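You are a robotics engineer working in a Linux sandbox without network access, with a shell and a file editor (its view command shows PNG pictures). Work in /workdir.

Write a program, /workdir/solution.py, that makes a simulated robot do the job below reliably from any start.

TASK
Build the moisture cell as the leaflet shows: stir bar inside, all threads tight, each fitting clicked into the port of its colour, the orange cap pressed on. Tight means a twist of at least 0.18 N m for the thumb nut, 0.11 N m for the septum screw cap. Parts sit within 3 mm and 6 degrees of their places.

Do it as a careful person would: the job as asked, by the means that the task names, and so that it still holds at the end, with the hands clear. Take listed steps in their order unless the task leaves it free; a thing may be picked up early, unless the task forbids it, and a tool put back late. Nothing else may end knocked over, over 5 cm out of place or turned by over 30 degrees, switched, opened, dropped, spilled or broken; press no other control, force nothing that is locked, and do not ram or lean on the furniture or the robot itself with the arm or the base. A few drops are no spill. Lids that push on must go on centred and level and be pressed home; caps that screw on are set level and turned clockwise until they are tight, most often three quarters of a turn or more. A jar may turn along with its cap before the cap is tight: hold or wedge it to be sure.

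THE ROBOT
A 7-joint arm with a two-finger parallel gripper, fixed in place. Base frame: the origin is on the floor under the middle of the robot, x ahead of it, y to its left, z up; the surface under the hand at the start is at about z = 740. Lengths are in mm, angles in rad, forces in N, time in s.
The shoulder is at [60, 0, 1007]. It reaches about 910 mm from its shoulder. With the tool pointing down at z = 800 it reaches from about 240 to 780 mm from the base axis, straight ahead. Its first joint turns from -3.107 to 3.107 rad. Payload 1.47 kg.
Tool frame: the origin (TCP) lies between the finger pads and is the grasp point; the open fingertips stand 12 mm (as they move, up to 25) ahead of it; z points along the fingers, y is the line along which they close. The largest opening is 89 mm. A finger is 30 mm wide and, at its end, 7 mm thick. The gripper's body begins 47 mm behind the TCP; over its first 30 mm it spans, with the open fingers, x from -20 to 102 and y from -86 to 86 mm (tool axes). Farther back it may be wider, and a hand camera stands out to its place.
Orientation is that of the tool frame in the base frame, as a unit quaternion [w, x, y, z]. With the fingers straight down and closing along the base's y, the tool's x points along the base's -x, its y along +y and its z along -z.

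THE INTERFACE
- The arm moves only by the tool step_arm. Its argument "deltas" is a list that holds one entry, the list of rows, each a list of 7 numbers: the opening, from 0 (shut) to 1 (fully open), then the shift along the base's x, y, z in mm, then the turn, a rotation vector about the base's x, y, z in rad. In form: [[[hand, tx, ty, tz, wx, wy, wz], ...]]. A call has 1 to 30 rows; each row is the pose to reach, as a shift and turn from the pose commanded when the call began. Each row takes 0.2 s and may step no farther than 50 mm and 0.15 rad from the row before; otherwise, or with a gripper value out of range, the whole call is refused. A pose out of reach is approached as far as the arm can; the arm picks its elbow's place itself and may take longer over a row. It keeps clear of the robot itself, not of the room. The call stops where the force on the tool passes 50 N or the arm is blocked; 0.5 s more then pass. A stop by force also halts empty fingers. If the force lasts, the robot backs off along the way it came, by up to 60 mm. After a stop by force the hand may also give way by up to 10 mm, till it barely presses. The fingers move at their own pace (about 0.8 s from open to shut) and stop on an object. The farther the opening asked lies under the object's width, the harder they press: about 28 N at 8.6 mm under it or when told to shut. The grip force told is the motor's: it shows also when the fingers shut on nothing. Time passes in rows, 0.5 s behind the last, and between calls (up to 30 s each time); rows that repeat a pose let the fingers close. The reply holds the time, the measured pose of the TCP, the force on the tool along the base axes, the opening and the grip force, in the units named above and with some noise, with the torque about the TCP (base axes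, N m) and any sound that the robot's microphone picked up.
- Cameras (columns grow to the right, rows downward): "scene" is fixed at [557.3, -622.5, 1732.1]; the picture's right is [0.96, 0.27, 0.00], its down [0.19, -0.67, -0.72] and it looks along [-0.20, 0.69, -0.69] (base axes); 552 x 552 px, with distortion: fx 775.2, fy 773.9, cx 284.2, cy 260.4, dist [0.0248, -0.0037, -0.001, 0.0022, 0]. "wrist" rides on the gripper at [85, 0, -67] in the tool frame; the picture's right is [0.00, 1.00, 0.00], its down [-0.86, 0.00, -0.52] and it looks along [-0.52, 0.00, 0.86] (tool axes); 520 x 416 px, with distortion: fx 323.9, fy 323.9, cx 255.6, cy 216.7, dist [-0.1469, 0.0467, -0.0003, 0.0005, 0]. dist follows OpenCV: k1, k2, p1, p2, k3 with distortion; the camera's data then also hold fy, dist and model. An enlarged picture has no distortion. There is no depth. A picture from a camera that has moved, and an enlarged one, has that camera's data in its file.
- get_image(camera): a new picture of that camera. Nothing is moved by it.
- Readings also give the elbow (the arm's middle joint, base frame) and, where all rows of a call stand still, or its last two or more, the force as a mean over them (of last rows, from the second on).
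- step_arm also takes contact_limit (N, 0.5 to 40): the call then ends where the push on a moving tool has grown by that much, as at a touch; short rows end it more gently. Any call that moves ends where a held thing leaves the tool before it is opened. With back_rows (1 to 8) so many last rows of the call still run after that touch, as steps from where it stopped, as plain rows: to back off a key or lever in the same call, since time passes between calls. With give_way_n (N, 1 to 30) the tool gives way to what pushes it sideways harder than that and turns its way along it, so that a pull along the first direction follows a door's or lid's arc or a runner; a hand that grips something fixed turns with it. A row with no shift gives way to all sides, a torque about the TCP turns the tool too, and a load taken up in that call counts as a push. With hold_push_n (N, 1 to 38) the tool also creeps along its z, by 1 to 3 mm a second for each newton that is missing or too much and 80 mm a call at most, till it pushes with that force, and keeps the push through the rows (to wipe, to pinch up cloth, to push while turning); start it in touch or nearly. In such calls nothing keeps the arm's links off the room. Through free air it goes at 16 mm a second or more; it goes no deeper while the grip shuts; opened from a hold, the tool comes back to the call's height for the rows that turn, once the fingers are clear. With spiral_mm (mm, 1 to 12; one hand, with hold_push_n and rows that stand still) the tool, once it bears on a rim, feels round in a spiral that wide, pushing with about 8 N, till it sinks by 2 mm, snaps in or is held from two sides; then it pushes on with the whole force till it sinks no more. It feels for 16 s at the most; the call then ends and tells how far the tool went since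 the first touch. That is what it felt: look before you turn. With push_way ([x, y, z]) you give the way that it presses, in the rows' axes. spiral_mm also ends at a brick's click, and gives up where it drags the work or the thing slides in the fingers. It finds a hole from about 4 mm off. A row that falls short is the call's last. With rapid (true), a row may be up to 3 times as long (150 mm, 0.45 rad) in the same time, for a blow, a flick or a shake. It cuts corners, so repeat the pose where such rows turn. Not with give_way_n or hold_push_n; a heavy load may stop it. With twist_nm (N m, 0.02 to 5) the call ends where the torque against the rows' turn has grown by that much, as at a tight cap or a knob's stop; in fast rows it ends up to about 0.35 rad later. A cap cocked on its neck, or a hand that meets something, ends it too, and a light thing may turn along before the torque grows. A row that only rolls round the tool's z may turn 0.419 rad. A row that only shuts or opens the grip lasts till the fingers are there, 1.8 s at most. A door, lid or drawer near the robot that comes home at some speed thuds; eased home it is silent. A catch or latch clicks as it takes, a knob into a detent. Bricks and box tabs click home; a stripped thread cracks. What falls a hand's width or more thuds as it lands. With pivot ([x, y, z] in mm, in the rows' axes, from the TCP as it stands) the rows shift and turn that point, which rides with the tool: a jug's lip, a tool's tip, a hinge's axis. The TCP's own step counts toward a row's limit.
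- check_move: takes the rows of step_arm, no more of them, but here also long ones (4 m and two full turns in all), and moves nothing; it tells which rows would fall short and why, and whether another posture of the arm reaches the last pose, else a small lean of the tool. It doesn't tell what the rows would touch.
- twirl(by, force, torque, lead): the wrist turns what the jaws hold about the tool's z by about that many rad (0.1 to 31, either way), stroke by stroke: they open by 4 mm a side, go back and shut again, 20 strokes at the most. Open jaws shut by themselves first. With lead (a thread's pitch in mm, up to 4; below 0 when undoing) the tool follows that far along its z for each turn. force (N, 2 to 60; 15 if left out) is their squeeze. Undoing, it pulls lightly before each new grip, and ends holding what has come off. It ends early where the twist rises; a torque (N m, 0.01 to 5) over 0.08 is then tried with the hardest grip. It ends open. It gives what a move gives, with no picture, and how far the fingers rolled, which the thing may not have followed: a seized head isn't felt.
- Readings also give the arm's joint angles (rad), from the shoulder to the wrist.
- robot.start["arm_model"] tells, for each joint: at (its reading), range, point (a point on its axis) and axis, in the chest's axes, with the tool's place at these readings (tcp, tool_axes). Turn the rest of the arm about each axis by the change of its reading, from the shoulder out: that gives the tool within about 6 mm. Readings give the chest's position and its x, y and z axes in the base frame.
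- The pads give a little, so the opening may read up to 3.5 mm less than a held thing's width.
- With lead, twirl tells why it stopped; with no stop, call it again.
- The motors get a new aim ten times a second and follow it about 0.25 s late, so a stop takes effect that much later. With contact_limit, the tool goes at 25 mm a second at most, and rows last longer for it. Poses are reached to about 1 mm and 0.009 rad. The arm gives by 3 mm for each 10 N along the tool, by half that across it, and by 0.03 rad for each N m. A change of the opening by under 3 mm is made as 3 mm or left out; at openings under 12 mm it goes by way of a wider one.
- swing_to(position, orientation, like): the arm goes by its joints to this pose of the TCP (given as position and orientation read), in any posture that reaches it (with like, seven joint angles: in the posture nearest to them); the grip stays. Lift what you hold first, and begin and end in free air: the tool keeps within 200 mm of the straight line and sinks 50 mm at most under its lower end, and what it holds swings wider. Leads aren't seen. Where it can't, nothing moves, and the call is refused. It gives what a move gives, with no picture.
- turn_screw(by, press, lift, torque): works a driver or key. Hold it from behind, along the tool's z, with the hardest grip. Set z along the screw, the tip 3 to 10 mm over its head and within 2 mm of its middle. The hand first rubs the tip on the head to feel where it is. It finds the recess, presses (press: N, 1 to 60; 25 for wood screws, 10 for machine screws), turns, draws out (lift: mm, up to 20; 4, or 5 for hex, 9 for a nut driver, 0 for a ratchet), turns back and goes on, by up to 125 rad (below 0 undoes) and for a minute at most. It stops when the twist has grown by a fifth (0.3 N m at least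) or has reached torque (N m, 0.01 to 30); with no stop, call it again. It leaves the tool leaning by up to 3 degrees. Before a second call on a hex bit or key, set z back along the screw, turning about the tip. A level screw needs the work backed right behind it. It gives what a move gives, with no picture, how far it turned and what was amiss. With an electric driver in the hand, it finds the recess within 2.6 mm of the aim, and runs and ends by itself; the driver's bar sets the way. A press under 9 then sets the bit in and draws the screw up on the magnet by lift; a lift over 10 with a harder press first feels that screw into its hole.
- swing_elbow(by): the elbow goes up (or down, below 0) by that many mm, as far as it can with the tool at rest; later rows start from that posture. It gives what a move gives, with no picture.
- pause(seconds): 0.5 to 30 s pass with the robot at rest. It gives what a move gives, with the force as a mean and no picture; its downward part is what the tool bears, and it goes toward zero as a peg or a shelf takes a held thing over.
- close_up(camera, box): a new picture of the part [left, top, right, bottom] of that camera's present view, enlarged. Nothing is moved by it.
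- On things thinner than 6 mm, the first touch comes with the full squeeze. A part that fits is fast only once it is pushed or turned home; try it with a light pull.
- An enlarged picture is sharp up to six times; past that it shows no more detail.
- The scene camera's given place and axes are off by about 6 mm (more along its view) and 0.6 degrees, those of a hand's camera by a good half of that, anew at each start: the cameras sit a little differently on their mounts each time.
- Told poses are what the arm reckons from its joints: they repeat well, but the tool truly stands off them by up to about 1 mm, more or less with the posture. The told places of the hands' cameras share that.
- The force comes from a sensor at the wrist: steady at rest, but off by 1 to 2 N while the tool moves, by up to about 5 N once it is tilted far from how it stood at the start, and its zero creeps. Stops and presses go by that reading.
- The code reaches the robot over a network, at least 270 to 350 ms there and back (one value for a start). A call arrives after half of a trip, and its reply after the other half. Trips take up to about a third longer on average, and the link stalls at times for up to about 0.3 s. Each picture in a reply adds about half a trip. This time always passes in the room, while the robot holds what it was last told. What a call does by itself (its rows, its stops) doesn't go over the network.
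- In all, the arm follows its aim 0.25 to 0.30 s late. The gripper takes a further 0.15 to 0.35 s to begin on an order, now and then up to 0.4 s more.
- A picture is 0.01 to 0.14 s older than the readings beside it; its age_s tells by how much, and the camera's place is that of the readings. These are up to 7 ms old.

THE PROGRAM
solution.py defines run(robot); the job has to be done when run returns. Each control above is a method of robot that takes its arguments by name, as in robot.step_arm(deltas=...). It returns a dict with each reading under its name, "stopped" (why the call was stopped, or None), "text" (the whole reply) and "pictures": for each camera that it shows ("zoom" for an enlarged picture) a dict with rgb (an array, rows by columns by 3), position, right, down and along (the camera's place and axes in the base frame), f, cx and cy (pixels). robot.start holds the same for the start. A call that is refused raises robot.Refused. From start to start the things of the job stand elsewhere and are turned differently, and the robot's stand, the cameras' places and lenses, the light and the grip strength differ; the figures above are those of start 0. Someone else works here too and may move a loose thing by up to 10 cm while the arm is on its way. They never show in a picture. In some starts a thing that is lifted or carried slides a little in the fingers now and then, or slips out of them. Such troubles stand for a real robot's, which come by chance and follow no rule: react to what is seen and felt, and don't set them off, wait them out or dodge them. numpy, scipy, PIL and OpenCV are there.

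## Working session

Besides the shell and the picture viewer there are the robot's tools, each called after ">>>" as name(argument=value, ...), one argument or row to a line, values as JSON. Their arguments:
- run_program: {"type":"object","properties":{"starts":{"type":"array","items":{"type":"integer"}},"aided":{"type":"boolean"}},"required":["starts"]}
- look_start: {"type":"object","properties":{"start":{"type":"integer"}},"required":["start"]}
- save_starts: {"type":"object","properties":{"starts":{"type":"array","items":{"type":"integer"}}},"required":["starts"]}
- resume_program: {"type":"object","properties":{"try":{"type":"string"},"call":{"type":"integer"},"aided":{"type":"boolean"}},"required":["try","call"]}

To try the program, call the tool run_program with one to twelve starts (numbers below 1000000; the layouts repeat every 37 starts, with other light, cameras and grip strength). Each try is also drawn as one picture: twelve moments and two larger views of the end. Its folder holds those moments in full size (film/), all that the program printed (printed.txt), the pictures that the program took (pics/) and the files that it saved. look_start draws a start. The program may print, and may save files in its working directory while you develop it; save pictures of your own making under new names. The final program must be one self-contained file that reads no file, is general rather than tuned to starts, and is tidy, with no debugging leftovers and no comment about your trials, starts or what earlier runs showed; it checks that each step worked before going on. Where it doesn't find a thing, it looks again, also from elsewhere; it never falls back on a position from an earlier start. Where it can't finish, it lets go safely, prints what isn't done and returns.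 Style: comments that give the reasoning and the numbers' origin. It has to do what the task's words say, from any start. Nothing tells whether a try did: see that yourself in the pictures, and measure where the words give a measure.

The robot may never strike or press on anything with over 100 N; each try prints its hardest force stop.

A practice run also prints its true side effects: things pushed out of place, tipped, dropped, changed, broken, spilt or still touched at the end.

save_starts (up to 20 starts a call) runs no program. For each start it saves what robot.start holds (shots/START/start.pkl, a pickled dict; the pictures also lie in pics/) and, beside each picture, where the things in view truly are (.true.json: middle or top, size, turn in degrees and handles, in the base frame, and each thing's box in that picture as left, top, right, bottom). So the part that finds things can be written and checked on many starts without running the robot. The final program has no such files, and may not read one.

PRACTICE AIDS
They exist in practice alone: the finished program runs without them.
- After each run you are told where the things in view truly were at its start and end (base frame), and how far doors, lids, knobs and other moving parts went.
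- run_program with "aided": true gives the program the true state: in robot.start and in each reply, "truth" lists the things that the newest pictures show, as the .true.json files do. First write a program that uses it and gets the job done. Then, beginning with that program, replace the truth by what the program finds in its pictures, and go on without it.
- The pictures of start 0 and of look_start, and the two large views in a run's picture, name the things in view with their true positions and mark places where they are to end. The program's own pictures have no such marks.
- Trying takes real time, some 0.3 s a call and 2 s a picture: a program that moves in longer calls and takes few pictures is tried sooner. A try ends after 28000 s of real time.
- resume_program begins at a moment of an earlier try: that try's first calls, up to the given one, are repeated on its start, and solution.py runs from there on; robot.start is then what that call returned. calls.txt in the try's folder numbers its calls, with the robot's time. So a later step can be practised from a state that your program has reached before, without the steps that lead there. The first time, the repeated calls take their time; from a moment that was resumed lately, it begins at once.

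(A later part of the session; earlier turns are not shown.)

```bash
cd /workdir; cat src/70_grasps*
```

```text
# ---------------------------------------------------------------- choosing a grasp

SPINS = np.arange(24) * math.pi / 12
RING_WALL = 40.7  # a flat pad bridges 3 mm of the ring's inside, so the jaws' middle lies on this radius


def leans(pose):
    """Whether a part lies or slants, rather than standing on one of its ends."""
    return abs(pose.axis[2]) < 0.94


def spun(kind, pose):
    """Poses that can't be told from this one; a leaning part's have their y level, for the jaws to close along."""
    if kind.period:
        return [pose]
    if not leans(pose):
        return [pose * upright((0, 0, 0), spin) for spin in SPINS]
    level = unit(np.cross(UP, pose.axis))
    poses = [Pose(pose.p, np.column_stack([np.cross(y, pose.axis), y, pose.axis])) for y in (level, -level)]
    return poses + [p * Pose(2 * kind.middle, turn(EY * math.pi)) for p in poses if kind in (BAR, SIEVE)]


class Hold:
    """A way to take a part: the tool's pose in the part's frame, and the width between the pads."""

    def __init__(self, tool, width, cost):
        self.tool, self.width, self.cost = tool, width, cost

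    @property
    def coaxial(self):
        return self.tool.axis[2] < -0.999 and norm(self.tool.p[:2]) < 0.5


def pinches(kind, ends):
    """Holds across a part's axis that suit the poses at both ends of a move, the best first.

    Each is given by the tool's tilt against that axis and by the place of the fingertips' middle."""
    width, low, high = kind.grip
    stretch = np.outer(np.arange(low + 0.5, high), UP)
    tips = np.array([(side, 0, h) for side in range(-15, 16) for h in np.arange(low - 12, high + 12)], float)
    holds = []
    for tilt in np.arange(-16, 16) * math.pi / 16:
        R = tool_down((0, 0, 0), 0, tilt).R
        fits, cost = np.ones(len(tips), bool), 0.0
        for pose in ends:
            up = pose.axis[2] if leans(pose) and kind is not LID else np.sign(pose.axis[2])
            down = np.array([math.copysign(math.sqrt(1 - up ** 2), tilt), 0, -up])
            # The lower corner of the fingertips stays 1.2 mm off the bench, or off what the part goes into.
            floor, lean = -low if up == 1 else kind.extent(down), angle_between(R[:, 2], down)
            fits &= (tips @ down + 14 * abs(R[:, 0] @ down) <= floor - 1.2) & (lean < (1.2 if pose is ends[0] else 1.6))
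            cost += 0.8 * lean ** 2 + 0.5 * (lean > 0.1)
        across, _, ahead = np.moveaxis((stretch - tips[fits, None]) @ R, -1, 0)
        # The pads' flat is 26 wide and 36 long; the longer their line of touch, the surer the hold.
        touch = (np.abs(across) < 13) & (ahead < 0) & (ahead > -36)
        length = np.maximum(touch.sum(1), 0.1)
        cost = cost + 14 / length + 0.07 * np.abs((across * touch).sum(1) / length) + 0.01 * (ahead < -25).sum(1)
        taken = set()
        for tip, price in sorted(zip(tips[fits][length >= 4], cost[length >= 4]), key=lambda pair: pair[1]):
            cell = round(tip[0] / 5), (tip[2] - low) // 5
            if cell not in taken:
                taken.add(cell)
                holds.append(Hold(Pose(tip - R[:, 2] * tips_ahead(width), R), width, price))
    if kind is RING:
        holds = [Hold(hold.tool.shifted(EY * y), width, hold.cost) for hold in holds for y in (RING_WALL, -RING_WALL)
                 if abs(hold.tool(UP * tips_ahead(width))[0]) < 9]
    if kind is LID:
        holds = [Hold(upright((0, 0, 0), spin) * hold.tool, width, hold.cost) for hold in holds for spin in SPINS]
    return sorted(holds, key=lambda hold: hold.cost)


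def end_holds(kind):
    """Holds on the two ends of a part that lies where the fingers don't fit beside it.

    The jaws may close askew, as long as the line between the two touches stays in the pads' friction cone."""
    points, holds = husk(kind), []
    for askew in (0, 0.2, -0.2, 0.35, -0.35):
        frame = turn(EX * askew)
        along = points @ frame[:, 2]
        first, last = (points[np.abs(along - end) < 0.3].mean(0) * [0, 1, 1] for end in (along.min(), along.max()))
        width, middle = np.ptp(along), (first + last) / 2
        if width > FULL_OPEN - 10 or angle_between(last - first, frame[:, 2]) > 0.3:
            continue
        for way, lean, side, rise in itertools.product((1, -1), (0, 0.25, -0.25), (0, 5, -5, 10, -10), (1.2, 4.2)):
            R = frame @ np.column_stack([way * EY, way * UP, EX]) @ turn(EY * lean)
            tip = middle + frame @ [kind.radius - rise - 14 * abs(math.sin(lean)), side, 0]
            depth = (tip - middle) @ R[:, 2]
            if depth > 2.5:
                cost = 2 + 0.08 * abs(side) + 8 / depth + 2 * abs(askew)
                holds.append(Hold(Pose(tip - R[:, 2] * tips_ahead(width), R), width, cost))
    return holds


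class Approach:
    """The hand at one end of a move: the part's pose as it is spun for that, the posture and the opening."""

    def __init__(self, pose=None, posture=None, opening=0.0, cost=math.inf):
        self.pose, self.posture, self.opening, self.cost = pose, posture, opening, cost


class Site:
    """One end of a move: a part's pose, the things that the hand may come near there, and the gaps
    beside each pad that are tried, the widest first."""

    def __init__(self, pilot, kind, pose, skip, spares):
        self.pilot, self.pose, self.poses, self.skip, self.spares = pilot, pose, spun(kind, pose), skip, spares
        self.reached = {}
        self.tight = False  # whether the hand makes do with smaller margins

    def postures(self, hold):
        """Postures and their awkwardness for each spin; holds with one tilt differ too little to matter."""
        key = hold.tool.R.round(2).tobytes(), round(hold.tool.p[1] / 30)
        if key not in self.reached:
            self.reached[key] = self.pilot.linkage.inverse([pose * hold.tool for pose in self.poses])
        return self.reached[key]

    def tightness(self, tools, opening):
        """The price of coming straight down to each tool pose: infinite where the hand would touch."""
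        bench, (points, need) = self.pilot.bench, hand_points(round(opening), self.tight)
        points = np.array([tool(points) for tool in tools])
        gap = np.where((points[..., 2] - need).min(1) > bench.level - 0.5, 5.0, -1.0)
        for other in self.pilot.blocked:
            gap[[norm(tool.p - other.p) < 7 and np.abs(tool.R - other.R).max() < 0.15 for tool in tools]] = -1
        for lift in (0, 4, 20, 45):
            free = gap > 0
            if free.any():
                found = bench.gaps(points[free] + UP * lift, need, self.skip, 5).min(1)
                # What lies just under the fingertips does no harm, so only a touch counts at the very end.
                gap[free] = np.minimum(gap[free], found if lift else np.where(found > 0, 5, -1))
        return np.where(gap > 0, 0.12 * (5 - gap) ** 2, np.inf)

    def approach(self, hold, budget=12.0):
        """The cheapest approach with a hold; its cost is infinite if none is within the budget."""
        tools, (postures, awkward) = [pose * hold.tool for pose in self.poses], self.postures(hold)
        best = Approach()
        for spare in self.spares:
            opening, costs = min(hold.width + 2 * spare, FULL_OPEN), awkward + 0.2 * (self.spares[0] - spare)
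            worth = np.flatnonzero(costs < min(budget, best.cost - 0.1))
            if len(worth):
                costs[worth] += self.tightness([tools[k] for k in worth], opening)
            for k in sorted(worth[costs[worth] < min(budget, best.cost)], key=costs.__getitem__):
                (posture,), (exact,) = self.pilot.linkage.inverse([tools[k]], postures[k])
                if exact < awkward[k] + 1.5 and self.pilot.limb_gap(posture) > 0:
                    best = Approach(self.poses[k], posture, opening, costs[k])
                    break
        return best


def source(pilot, thing):
    return Site(pilot, thing.kind, thing.pose, (thing,), (7, 5, 3.5))


def destination(pilot, thing, goal, hosts=()):
    return Site(pilot, thing.kind, goal, (thing, *hosts), (5, 3.2))


def best_hold(holds, start, end, budget=12.0):
    """The cheapest of some holds that works at both sites, with the approach at the first; or None."""
    best = None
    for hold in holds:
        if hold.cost > budget:
            break
        if hold.cost + start.postures(hold)[1].min() + end.postures(hold)[1].min() < budget:
            cost = hold.cost + end.approach(hold, budget - hold.cost).cost
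            taking = start.approach(hold, budget - cost) if cost < budget else Approach()
            if taking.pose:
                best, budget = (hold, taking), cost + taking.cost - 0.25  # only a clear gain is worth more search
    return best


def holds_for(kind, pose, goal):
    """The holds with which a part may be built in: threads are turned about the tool's axis, and the soft ring
    keeps its shape only between upright pads."""
    holds = pinches(kind, (pose, goal))
    if kind in (NUT, SCREW_CAP):
        return [hold for hold in holds if hold.coaxial]
    return [hold for hold in holds if kind is not RING or hold.tool.axis[2] < -0.999]


def free_spots(pilot, finder, thing):
    """Points on the bench in easy reach that have much room round them, the best first."""
    bench, shoulder = pilot.bench, pilot.linkage.shoulder * [1, 1, 0]
    points = np.array([shoulder + heading(a) * r + UP * (bench.level + 10)
                       for r in range(380, 661, 20) for a in np.arange(0, 2 * math.pi, 20 / r)])
    points = points[[finder.inside(point) > thing.kind.radius + 50 for point in points]]
    room = bench.gaps(points, 0, (thing,), 130)
    merit = room - 0.05 * np.linalg.norm(points - thing.middle, axis=1) - 0.1 * np.abs(
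        np.linalg.norm((points - shoulder)[:, :2], axis=1) - 500)
    spots = []
    for k in np.argsort(-merit):
        if room[k] > norm(thing.kind.hull.half[:2]) + 25 and all(norm(points[k] - spot) > 110 for spot in spots):
            spots.append(points[k])
    return spots[:4]


def ways_out(pilot, thing, rest, tight=False):
    """Holds, each with its approach, by which a part can be lifted and put down to rest so; the best first."""
    kind, start = thing.kind, source(pilot, thing)
    start.tight = tight
    holds = pinches(kind, (thing.pose, pilot.bench.resting(kind, rest, (0, 0), 0)))
    if rest == 'lying' and abs(thing.pose.axis[2]) < 0.5:
        holds += end_holds(kind)
    ways, budget = [], 14.0
    for hold in sorted(holds, key=lambda hold: hold.cost):
        taking = start.approach(hold, budget - hold.cost) if hold.cost < budget else Approach()
        if taking.pose:
            ways.append((hold, taking))
            budget = min(budget, hold.cost + taking.cost + 1.5)
    return sorted(ways, key=lambda way: way[0].cost + way[1].cost)


def parking_rests(thing):
    """How a part may be put down. One that is upside down has to be laid on its side first."""
    kind, up = thing.kind, thing.pose.axis[2]
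    if kind in (RING, LID):
        return ('upright',)
    stands = kind.rests[0] == 'upright' and up > (-0.7 if kind in (GLASS, NUT, SCREW_CAP) else 0.7)
    return ('upright', 'lying') if stands else ('lying',)


def parking(pilot, finder, thing):
    """The approach to a pose on the open bench from which a part is easy to take, with the hold and the
    approach that lift it from where it is; or None."""
    for rest, tight in itertools.product(parking_rests(thing), (False, True)):
        ways = ways_out(pilot, thing, rest, tight)[:8]
        for spot in free_spots(pilot, finder, thing) if ways else ():
            # A lying part is easiest to stand up when its lower end points away from the robot.
            inward = bearing(pilot.linkage.shoulder - spot)
            for yaw in inward + np.array([0, 0.7, -0.7, 1.4, -1.4]) if rest == 'lying' else [thing.pose.yaw]:
                pose = pilot.bench.resting(thing.kind, rest, spot, yaw)
                end = destination(pilot, thing, pose)
                for hold, taking in ways:
                    if (placing := end.approach(hold, 2.5)).pose:
                        return placing, hold, taking
    return None


def slides(pilot, finder, thing):
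    """Shifts by which a part can be slid over the bench without meeting anything, into the most room first."""
    bench, points, ranked = pilot.bench, thing.pose(husk(thing.kind)), []
    touching = min(bench.room(points, 0, (thing,)), 0) - 0.7
    # A lying part has to be pushed nearly along its axis, or it would roll away.
    ways = [(bearing(thing.pose.axis) + end + askew, abs(askew)) for end in (0, math.pi)
            for askew in np.linspace(-0.6, 0.6, 13)] if leans(thing.pose) else [(spin, 0) for spin in SPINS]
    ways += [(bench.base.pose.yaw + spin, 0.7) for spin in SPINS[::6]]
    for (yaw, askew), distance in itertools.product(ways, (30, 50, 70, 100)):
        shift = heading(yaw) * distance
        path = np.array([points + shift * share for share in np.linspace(0, 1, distance // 4)])
        if bench.room(path, 0, (thing,)) > touching and finder.inside(thing.middle + shift) > 40:
            gaps = bench.gaps(path[-1], 0, (thing,), 30)
            ranked.append((0.1 * distance + 10 * askew - gaps.mean() - gaps.min() / 2, shift))
    return [shift for _, shift in sorted(ranked, key=lambda pair: pair[0])]


def pushers(pilot, thing, way):
    """Poses of the shut fingers from which a finger's back meets a part low down when they move along a way."""
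    points, across, hand = thing.pose(husk(thing.kind)), np.cross(UP, way), hand_points(0)[0]
    # A finger's back slopes by 0.4 rad. Unless it is rolled upright, it meets a standing part at the top and tips it.
    for roll, lean, facing in itertools.product((0, 0.45) if leans(thing.pose) else (0.45, 0), (0, 0.2, -0.2), (1, -1)):
        R = turn(-across * roll) @ tool_down((0, 0, 0), bearing(way) + facing * math.pi / 2, lean).R
        nose = way + UP * (roll - 0.4)
        rear = points[points @ nose < np.min(points @ nose) + 2].mean(0)
        for side, rise in itertools.product((0, 5, -5, 9, -9, 12, -12), (1.2, 4.2)):
            tip = rear + across * side
            tip[2] = pilot.bench.level + rise + 14 * abs(math.sin(lean)) + 7 * math.sin(roll)
            if (rear - tip) @ R[:, 2] > -1:
                continue
            for back in range(12, 60, 4):
                tool = Pose(tip - way * back - R[:, 2] * tips_ahead(0), R)
                own = thing.pose.local(np.vstack([tool(hand) + UP * lift for lift in (0, 20, 45)]))
                if min(solid.distance(own).min() for solid in thing.kind.solids) > 3:
                    yield tool
                    break


def shoving(pilot, finder, thing):
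    """For a part that no grasp can reach: the tool pose of the shut fingers just behind it, its posture, and the
    shift that pushes the part into the open; or None."""
    site, hopeless = source(pilot, thing), set()
    site.tight = True
    for shift in slides(pilot, finder, thing):
        way = round(bearing(shift), 2)
        if way in hopeless:
            continue
        hopeless.add(way)
        for tool in pushers(pilot, thing, unit(shift)):
            if site.tightness([tool], 0)[0] < np.inf:
                hopeless.discard(way)
                tools = [tool.shifted(shift * share) for share in np.linspace(0, 1, 6)]
                if site.tightness(tools, 0).max() < np.inf:
                    postures, awkward = pilot.linkage.inverse(tools)
                    if awkward.max() < 5 and all(pilot.limb_gap(posture) > 0 for posture in postures):
                        return tool, postures[0], shift
    return None
```

```bash
cd /workdir; cat src/80_eyes* src/85_hands*
```

```text
# ---------------------------------------------------------------- looking

SHIFTS = freedoms(np.eye(3))
LEVEL_SHIFTS = freedoms([EX, EY])


class Eyes:
    """Takes the hand camera round, and keeps the bench's record true."""

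    def __init__(self, pilot):
        self.pilot, self.arm, self.bench = pilot, pilot.arm, pilot.bench
        self.finder = Finder(self.bench)
        self.bench_colour = None
        self.lost = {}  # for each part whose place is unknown, the point where it was last

    def wide_view(self, point, yaws, distance=450):
        """The bench round a point, with wide open fingers; None if no such view is in reach."""
        self.pilot.set_jaws(FULL_OPEN)
        # With a pitch of 0.54 the camera looks straight down.
        poses = [self.arm.viewpoint(point, distance, yaw, pitch) for yaw in yaws for pitch in (0.54, 0.35, 0.7, 0.15)]
        return self.arm.look() if self.pilot.go_to_any(poses) else None

    def wide_views(self, stations, aside=0.0):
        """Views of places given in the base's frame, taken from the nearer end of the row on."""
        base = self.bench.base.pose
        points = [base([x, y, 0]) for x, y in stations]
        if norm(points[-1] - self.arm.pose.p) < norm(points[0] - self.arm.pose.p):
            points.reverse()
        views = [self.wide_view(point, [base.yaw + math.pi / 2 + aside]) for point in points]
        return [view for view in views if view]

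    def first_glances(self):
        yield View(self.arm.robot.start['pictures']['scene'])
        shoulder = self.arm.linkage.shoulder * [1, 1, 0] + UP * self.bench.level
        for way in bearing(self.arm.pose.p - shoulder) + np.array([0, 0.7, -0.7, -1.4, -2.1]):
            if view := self.wide_view(shoulder + heading(way) * 480, [way], 480):
                yield view
                yield View(self.arm.call('get_image', camera='scene')['pictures']['scene'])

    def get_bearings(self):
        """Finds the base and the leaflet, calibrates the hand camera on the base, and finds all else."""
        arm, bench = self.arm, self.bench
        bench.base.pose = next(filter(None, map(self.finder.find_base, self.first_glances())), None)
        if bench.base.pose is None:
            raise Trouble('the base was not found')
        # The fingers hide all but the middle 240 mm of the near side, so the stations are 220 apart.
        views = self.wide_views([(x, -35) for x in (-330, -110, 110, 330)])
        if len(views) < 2:
            raise Trouble('the bench could not be surveyed')
        base = bench.base.pose
        nearest = min(views, key=lambda view: norm(view.eye - base.p))
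        guesses = [base.turned(turn(UP * yaw), base.p) for yaw in (-0.04, 0, 0.04)]
        base = fit([nearest], BASE.solids, search(nearest, BASE.solids, None, guesses, 35)[0], LEVEL_MOVES, (4, 2))[0]
        bench.base.pose = base
        self.finder.find_leaflet(views)
        arm.mount, bench.base.pose, agreement = calibrate(views + self.views_round_base(), base)
        if agreement < 0.5:
            raise Trouble('the hand camera could not be calibrated')
        bench.level = bench.base.pose.p[2] - BASE_SINK
        self.finder.find_leaflet(views)
        for view in views:
            view.balance(bench.shapes())
        self.bench_colour = np.median([np.median(view.bench_colour.reshape(-1, 3), axis=0) for view in views], axis=0)
        self.finder.find_area(views)
        things = bench.parts[:10] + bench.stands + bench.parts[10:]
        self.identify(things, views, 1)
        rounds = self.rounds(views)
        while not all(thing.pose for thing in things) and (views := next(rounds, None)):
            self.identify(things, views)

    def views_round_base(self):
        """Close views of the base's ring and studs from all sides, upright and leaning."""
        arm, base = self.arm, self.bench.base.pose
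        marks = base(np.vstack([solid.corners() for solid in BASE_MARKS]))
        outward = bearing(base.p - arm.linkage.shoulder)
        return [arm.look(marks, 15) for aside, pitch in ((-2.4, 0.1), (-1.4, 0.8), (0, 0.1), (1.4, 0.8), (2.4, 0.1))
                if self.pilot.go_to_any([arm.viewpoint(base([0, 10, 75]), distance, outward + aside, pitch)
                                         for distance in (215, 250, 290)])]

    def identify(self, things, views, ways=4):
        """Looks in some views for those of the things that are missing, resting in up to so many ways."""
        for thing in things:
            if thing.pose is None:
                self.finder.find(thing, views, thing.kind.rests[:max(ways, 2 * (thing.kind is SIEVE))])

    def rounds(self, views=(), point=None):
        """Gives sets of wide views: one round a point, if there is one, then rows over the bench from other sides."""
        if point is not None:
            point = point * [1, 1, 0] + UP * self.bench.level
            if view := self.wide_view(point, bearing(point - self.arm.linkage.shoulder) + np.array([0, 0.8, -0.8]), 380):
                view.balance(self.bench.shapes())
                yield [view]
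        for stations, aside in (([(x, -110) for x in (-400, -200, 0, 200, 400)], 0.0),
                                ([(x, 110) for x in (-330, -110, 110, 330)], 0.5),
                                ([(x, 0) for x in (-420, -210, 0, 210, 420)], -0.7)):
            fresh = self.wide_views(stations, aside)
            for view in fresh:
                view.balance(self.bench.shapes())
            views = [*views[-4:], *fresh]
            yield views

    def find_again(self, thing):
        """Looks for a part that isn't where it was: first round that place, then all over the bench.

        One that has fallen, or seems to be just where it was missed, may lean on something and is studied."""
        fell, likely, studied = thing in self.lost, None, []
        point, thing.pose = thing.middle if thing.pose else self.lost.get(thing), None
        if (lift := self.bench.level + 150 - self.arm.pose.p[2]) > 0:
            self.arm.shift(UP * lift)  # well over the part, wherever it now is
        for views in self.rounds(point=point):
            hunch = self.finder.find(thing, views, thing.kind.rests)
            if thing.pose and not fell and (point is None or norm((thing.middle - point)[:2]) > 12):
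                break
            likely, thing.pose = likely or thing.pose, None
            for place, radius in ((hunch and hunch(thing.kind.middle), 35), (point, 70)):
                if thing.pose is None and place is not None and not any(
                        norm((place - other)[:2]) + radius < wide + 20 for other, wide in studied):
                    studied.append((place, radius))
                    self.study(thing, place, radius)
            if thing.pose:
                break
        thing.pose = thing.pose or likely
        if thing.pose is None:
            raise Trouble(f'the {thing.kind.name} was not found')
        self.lost.pop(thing, None)

    def study(self, thing, point, radius):
        """Looks from three sides for a part that has fallen within a radius of a point."""
        self.pilot.set_jaws(FULL_OPEN)
        point, reach, views = np.array([*point[:2], self.bench.level + 15]), radius + thing.kind.size, []
        for _ in self.stations(point + [heading(spin) * radius / 2 for spin in SPINS[::2]], 170 + reach, (), 0.1):
            views.append(self.close_up(point[None], reach, ()))
            views[-1].balance(self.bench.shapes())
        if len(views) > 1:
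            self.finder.find_fallen(thing, views, point, radius)

    def covered(self, tool, points, skip):
        """The share of some points that things hide from the camera while the tool is at a pose."""
        eye = self.arm.camera_at(tool).p
        return np.mean(np.any([hidden(place.local(points), place.local(eye), solids)
                               for solids, place in self.bench.shapes(skip)], axis=0))

    def stations(self, points, distance, skip, pitch=-0.15, used=()):
        """Goes to see some points from three sides, less the yaws that are used up; the clearest views first."""
        used = list(used)
        for _ in range(3 - len(used)):
            poses = [self.arm.viewpoint(points.mean(0), distance, yaw, pitch) for yaw in SPINS[::2]
                     if all(abs(wrap(yaw - other)) > 0.9 for other in used)]
            if self.pilot.go_to_any(sorted(poses, key=lambda tool: self.covered(tool, points, skip))):
                used.append(self.arm.pose.yaw)
                yield

    def close_up(self, points, border, skip):
        """An enlarged picture of some points, with all things but those to skip as screens."""
        view = self.arm.look(points, border)
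        view.bench_colour = self.bench_colour
        middle = np.mean(points, axis=0)
        view.screens = self.bench.screens(view.eye, middle, np.linalg.norm(points - middle, axis=1).max(), skip)
        return view

    def inspect(self, thing):
        """Measures a loose part from close by; gives its pose, or None if it isn't within 12 mm."""
        kind, pose = thing.kind, thing.pose
        view = self.close_up(pose(husk(kind)), 18, (thing,))
        view.balance(self.bench.shapes())
        turns = leans(pose) or kind.period
        guesses = [pose.turned(turn(UP * yaw), thing.middle) for yaw in (np.linspace(-0.24, 0.24, 9) if turns else [0])]
        pose, _ = search(view, kind.solids, kind.skin, guesses, 12, 0.35)
        pose, share = fit([view], kind.solids, pose, LEVEL_MOVES if turns else LEVEL_SHIFTS)
        score = evidence([view], kind.solids, kind.skin, pose, 0.8)
        note('inspect', kind.name, pose.p - thing.pose.p, share, score, show=(view, kind.solids, pose))
        return pose if score > 0.2 and share > 0.36 else None

    def sight(self, host, view):
        """How far from its recorded place a fixed thing appears: the arm's own error differs from posture
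        to posture, by about 0.5 mm. Nought if the picture doesn't tell."""
        solids = BASE_MARKS if host.kind is BASE else host.kind.solids
        found, _ = search(view, solids, None, [host.pose], 2.0, 0.3)
        found, share = fit([view], solids, found, SHIFTS, (1.0, 0.6, 0.4, 0.3), (1, 1, 10))
        drift = (found.p - host.pose.p) * [1, 1, 0]
        note('sight', host.kind.name, found.p - host.pose.p, share, show=(view, solids, found))
        return drift if share > 0.45 and norm(drift) < 2.5 else np.zeros(3)

    def in_hand(self, view):
        """The carried part's pose in tool axes as a picture shows it, and how well its edges fit.

        The pads keep it in their middle plane, so it can slide and swing in that but hardly otherwise."""
        kind, tool = self.pilot.carried.kind, view.tool
        x, y, z = tool.R.T
        pose, moves = tool * self.pilot.seat, freedoms([x, y, z], [x, y, z])
        firm = 0.3 if kind in (LID, RING) else 20
        fits = []
        for slide, swing in itertools.product((0, 3, 7), (0, 0.1, -0.1)):
            guess = pose.turned(turn(y * swing), tool(UP * 15)).shifted(-UP * slide)
            found, share = fit([view], kind.solids, guess, moves, (2, 1.2, 0.7, 0.4, 0.3), (0.3, 1, 0.3, firm, 0.3, firm))
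            fits.append((share - 0.008 * slide - 0.2 * abs(swing), found))
        share, pose = max(fits, key=lambda pair: pair[0])
        note('in hand', (tool.inverse() * pose).p - self.pilot.seat.p,
             rotvec_of((tool.inverse() * pose).R @ self.pilot.seat.R.T), share, show=(view, kind.solids, pose))
        return tool.inverse() * pose, share

    def stations_round(self, thing, pose):
        """Goes to look at a part on the cell from three sides, beginning where it is if the view is good."""
        arm, middle = self.arm, pose(thing.kind.middle)
        camera, used = arm.camera_at(arm.pose), []
        if arm.pose.axis[2] < -0.85 and norm(camera.p - middle) < 260 and angle_between(camera.axis, middle - camera.p) < 0.5:
            used.append(bearing(camera.p - middle))
            yield
        yield from self.stations(pose(husk(thing.kind)), 215, (thing,), used=used)

    def on_cell(self, thing, goal, host):
        """The pose in which a part stands at or over its place, from where the hand is; None if it isn't seen."""
        kind = thing.kind
        view = self.close_up(goal(husk(kind)), 20, (thing, host))
        view.screens.append((kind.solids, goal))
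        goal = goal.shifted(self.sight(host, view))
        view.screens = self.bench.screens(view.eye, goal(kind.middle), kind.size + 15, (thing,))
        # One picture hardly tells height from distance, but the small parts have next to no sideways play.
        sideways = 1 if kind in (GLASS, RING, LID) else 30
        poses = [fit([view], kind.solids, goal.shifted(UP * height), SHIFTS, (1.5, 0.8, 0.4, 0.3),
                     (sideways, sideways, 0.01))[0] for height in (0, 3, 6, 9, 13)]
        # Through the screw cap's hole the septum shows.
        skin = [np.char.replace(kind.skin[0], 'black', 'red'), kind.skin[1]] if kind is SCREW_CAP else kind.skin
        # Much of a part is hidden once it is built in, so what is in sight has to do.
        scores = [score * min(1, share / 0.2)
                  for _, score, share in (sweep(view, kind.solids, skin, pose, 0.4, 0.2) for pose in poses)]
        pose = poses[int(np.argmax(scores))]
        note('on cell', kind.name, pose.p - goal.p, np.array(scores), show=(view, kind.solids, pose))
        return pose if max(scores) > 0.2 else None

    def bar_in_glass(self, glass):
        """Looks straight down into the glass; gives the pose of the stir bar on its floor, or None."""
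        arm, floor = self.arm, glass.pose(UP * (GLASS_FLOOR + BAR.radius))
        for yaw in arm.pose.yaw + np.array([0, 1.6, -1.6]):
            if self.pilot.go_to_any([arm.viewpoint(floor, 250, yaw + aside, 0.54) for aside in (0, 0.5, -0.5, 1, -1)]):
                view = self.close_up(floor[None], 32, (glass,))
                view.screens = []
                poses = [upright(floor, spin) * Pose(-EX * BAR.middle[2], turn(EY * math.pi / 2)) for spin in SPINS[:12]]
                pose, _ = search(view, BAR.solids, None, poses, 18)
                pose, share = fit([view], BAR.solids, pose, LEVEL_MOVES)
                note('bar', pose(BAR.middle) - floor, share, evidence([view], BAR.solids, None, pose, 0.4),
                     show=(view, BAR.solids, pose))
                if share > 0.5:
                    return pose
        return None


# ---------------------------------------------------------------- handling

class Hands:
    """Takes parts up, brings them to their places, and presses and screws them home."""

    def __init__(self, eyes):
        self.eyes, self.pilot, self.arm, self.bench = eyes, eyes.pilot, eyes.arm, eyes.bench
        self.hold, self.origin = None, None  # how the carried part is held, and the approach that took it
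        self.doubted = set()  # the parts that were once let go again because they looked wrong in the fingers

    @property
    def load(self):
        """The pose of the carried part."""
        return self.arm.pose * self.pilot.seat

    @property
    def holding(self):
        """The pads give by up to 3.5 mm; empty fingers go on to the opening asked, 8 mm or more under the width."""
        return self.arm.width > self.hold.width - 4.5

    def check_hold(self):
        if not self.holding:
            raise Trouble(f'the {self.pilot.carried.kind.name} slipped out of the fingers')

    def feel_down(self, distance, limit=4.0, stride=5.0):
        """Sinks till it has gone so far or the push has grown by the limit; gives how much was left to go."""
        end = self.arm.pose.p[2] - distance
        self.arm.shift(-UP * distance, stride=stride, contact_limit=limit)
        return self.arm.pose.p[2] - end

    def push(self, force, point, home):
        """Pushes down through a point, harder and harder, till it clicks, the tool has sunk to the height
        `home` or the force is reached; then takes the load off. Side forces would jam a plug, so each step
        also undoes those that it feels."""
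        arm = self.arm
        for _ in range(16):
            if arm.clicked or arm.pose.p[2] < home or arm.wrench[2] > force - 1.5:
                break
            arm.bear(min(max(arm.wrench[2], 0) + 6, force), point)
        note('pushed', arm.pose.p[2] - home, arm.wrench, arm.clicked)
        arm.bear(0, point)

    def feel_round(self):
        """Finds an opening on whose rim the carried part has caught."""
        self.arm.rows(np.zeros((2, 6)), hold_push_n=8, spiral_mm=3, push_way=[0, 0, -1])
        self.arm.bear(0, self.load.p)

    def take(self, thing, hold, taking):
        """Grasps a part after a close look at it. If it has moved, records that and tells so with False."""
        arm, pilot = self.arm, self.pilot
        thing.pose = taking.pose
        pilot.set_jaws(taking.opening)
        tool, points = thing.pose * hold.tool, thing.pose(husk(thing.kind))
        above = tool.shifted(UP * pilot.headroom(tool, 10))
        lookouts = [above.shifted(-tool.axis * back) for back in (30, 15, 0)]
        postures, awkward = arm.linkage.inverse(lookouts, taking.posture)
        k = next((k for k in (0, 1) if awkward[k] < np.inf and pilot.gap(lookouts[k], postures[k]) > 8), 2)
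        hidden_from_lookout = self.eyes.covered(lookouts[k], points, (thing,)) > 0.4
        if hidden_from_lookout:
            next(self.eyes.stations(points, 215, (thing,), 0.1), None)
        else:
            pilot.travel(lookouts[k], postures[k])
        pose = self.eyes.inspect(thing)
        if pose is None:
            self.eyes.find_again(thing)
            return False
        moved = np.linalg.norm(pose(husk(thing.kind)) - points, axis=1).max()
        thing.pose, tool = pose, pose * hold.tool
        if moved > 4 or (moved > 1.2 and np.isinf(source(pilot, thing).tightness([tool], taking.opening)[0])):
            return False
        if hidden_from_lookout:
            pilot.travel(lookouts[k], postures[k])
        self.origin = Approach(pose, taking.posture, taking.opening)
        self.close_on(thing, hold, tool, above.p[2] - tool.p[2])
        # The part can have been moved since the close look, and yet have come between the fingers.
        _, share = self.eyes.in_hand(self.eyes.close_up(self.load(husk(thing.kind)), 12, ()))
        if share < 0.35 and thing not in self.doubted:
            self.doubted.add(thing)
            self.let_go(taking.opening, pose)
            return False
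        return True

    def close_on(self, thing, hold, tool, height):
        """Comes down from a height to a tool pose, and shuts the fingers on the part there."""
        arm, tip = self.arm, UP * tips_ahead(hold.width)
        arm.move(tool.shifted(UP * height))
        arm.settle(tool.shifted(UP * height), tip, 0.7)
        left = self.feel_down(arm.pose.p[2] - tool.p[2])
        if left > 2.5:
            self.pilot.blocked.append(tool)
            raise Trouble(f'the fingers met something on their way to the {thing.kind.name}')
        arm.settle(tool.shifted(UP * max(left, 0)), tip, 0.7)
        arm.grip(max(hold.width - 10, 0) if hold.width > 22 else 0)
        if not -4.5 < arm.width - hold.width < 2:
            self.pilot.blocked.append(tool)
            arm.grip(self.origin.opening)
            raise Trouble(f'the fingers did not close on the {thing.kind.name}')
        # Shutting has drawn the part into the middle between the pads.
        seat = arm.pose.inverse() * thing.pose
        anchor = hold.tool(tip)
        self.pilot.carried, self.pilot.seat, self.hold = thing, seat.shifted(-EY * seat(anchor)[1]), hold
        thing.pose = None

    def carry(self, placing, height, host=None):
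        """Carries the part to a height over the pose that an approach gives, and looks how it sits in the
        fingers. Gives that pose as the same picture has it, so that the camera's errors cancel."""
        pilot, kind = self.pilot, self.pilot.carried.kind
        tool = (placing.pose * pilot.seat.inverse()).shifted(UP * height)
        pilot.travel(tool, placing.posture)
        self.check_hold()
        view = self.eyes.close_up(np.vstack([self.load(husk(kind)), placing.pose(husk(kind))]), 15, (host,))
        seat, share = self.eyes.in_hand(view)
        if share > 0.45:
            # A swing of under 0.025 rad is within the fit's scatter.
            swung = norm(rotvec_of(seat.R @ pilot.seat.R.T)) > 0.025 or kind is LID
            pilot.seat = seat if swung else pilot.seat.shifted(seat(kind.middle) - pilot.seat(kind.middle))
        if host is None or kind is LID:  # the lid hides the studs
            return placing.pose
        view.screens.append((kind.solids, self.load))
        return placing.pose.shifted(self.eyes.sight(host, view))

    def aim(self, goal, height, point=(0, 0, 0)):
        """Brings a point of the carried part exactly over its goal."""
        tool = goal.shifted(UP * height) * self.pilot.seat.inverse()
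        if self.arm.move(tool, 15):
            raise Trouble(f'the hand was stopped with the {self.pilot.carried.kind.name} in it')
        self.arm.settle(tool, self.pilot.seat(point), 0.3)
        self.arm.tare()

    def left(self, goal):
        """How far the carried part still stands over its goal."""
        self.check_hold()
        return self.load.p[2] - goal.p[2]

    def let_go(self, opening, pose):
        """Opens the fingers on a part that then rests in a pose, and rises clear of it."""
        thing, self.pilot.carried = self.pilot.carried, None
        thing.pose = pose
        self.arm.grip(opening)
        self.arm.shift(UP * 12, stride=2.5)  # rubber clings to a pad, and rides up with it at a quick start
        self.rise()

    def rise(self):
        self.pilot.rise(max(30, self.pilot.headroom(self.arm.pose, 24)))

    def set_down(self, placing):
        """Sets the carried part on the bench, or back into the stand that it came from."""
        points = placing.pose(husk(self.pilot.carried.kind))
        entry = next((lift for lift in range(0, 80, 4) if self.bench.room(points + UP * lift, 0) > 0), 0)
        self.carry(placing, entry + 25)
        self.aim(placing.pose, entry + 6)
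        self.feel_down(entry + 9, stride=2.5)
        self.let_go(placing.opening, placing.pose)

    def shove(self, thing, tool, posture, shift):
        """Slides a part over the bench with the shut fingers, which come down behind it at a tool pose."""
        arm = self.arm
        self.pilot.set_jaws(0)
        above = tool.shifted(UP * self.pilot.headroom(tool, 10))
        self.pilot.travel(above, posture)
        arm.settle(above, UP * tips_ahead(0), 0.7)
        self.pilot.blocked.append(tool)  # should the part stay where it is, the next try is another one
        if self.feel_down(arm.pose.p[2] - tool.p[2]) < 2.5:
            start = arm.pose.p
            arm.shift(shift + unit(shift) * 4, stride=5, contact_limit=6)
            arm.shift(-unit(shift) * 3)
            self.eyes.lost[thing], thing.pose = thing.middle + arm.pose.p - start, None
        self.rise()

    def press(self, thing, pose):
        """Presses a part home from above with the shut fingertips: harder than the pads' friction would allow."""
        arm, kind = self.arm, thing.kind
        site = Site(self.pilot, kind, pose, (thing,), (0,))
        tips = UP * (kind.height + tips_ahead(0))
        holds = [Hold(tool_down(tips + EX * aside, 0), 0, 0) for aside in (0, 4, -4, 7, -7)]
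        hold, coming = next(((hold, coming) for hold in holds if (coming := site.approach(hold)).pose), (None, None))
        if hold is None:
            raise Trouble(f'there is no room to press on the {kind.name}')
        self.pilot.set_jaws(0)
        above = (coming.pose * hold.tool).shifted(UP * 16)
        self.pilot.travel(above, coming.posture)
        arm.settle(above, UP * tips_ahead(0), 0.7)
        arm.tare()
        self.feel_down(19, stride=2.5)
        # The stiffest push fits take 45 N, and the robot stops itself at 50.
        self.push(45, pose(UP * kind.height), above.p[2] - 19)
        self.rise()

    def twirl(self, angle, lead, torque):
        """Turns a threaded part clockwise; gives how far, and whether the twist rose to the torque."""
        reply = self.arm.call('twirl', by=angle, force=15, torque=torque, lead=lead)
        self.arm.opening = self.arm.width + 0.3
        return abs(reply['fingers rolled']), 'torque asked' in (reply['stopped'] or '')
```

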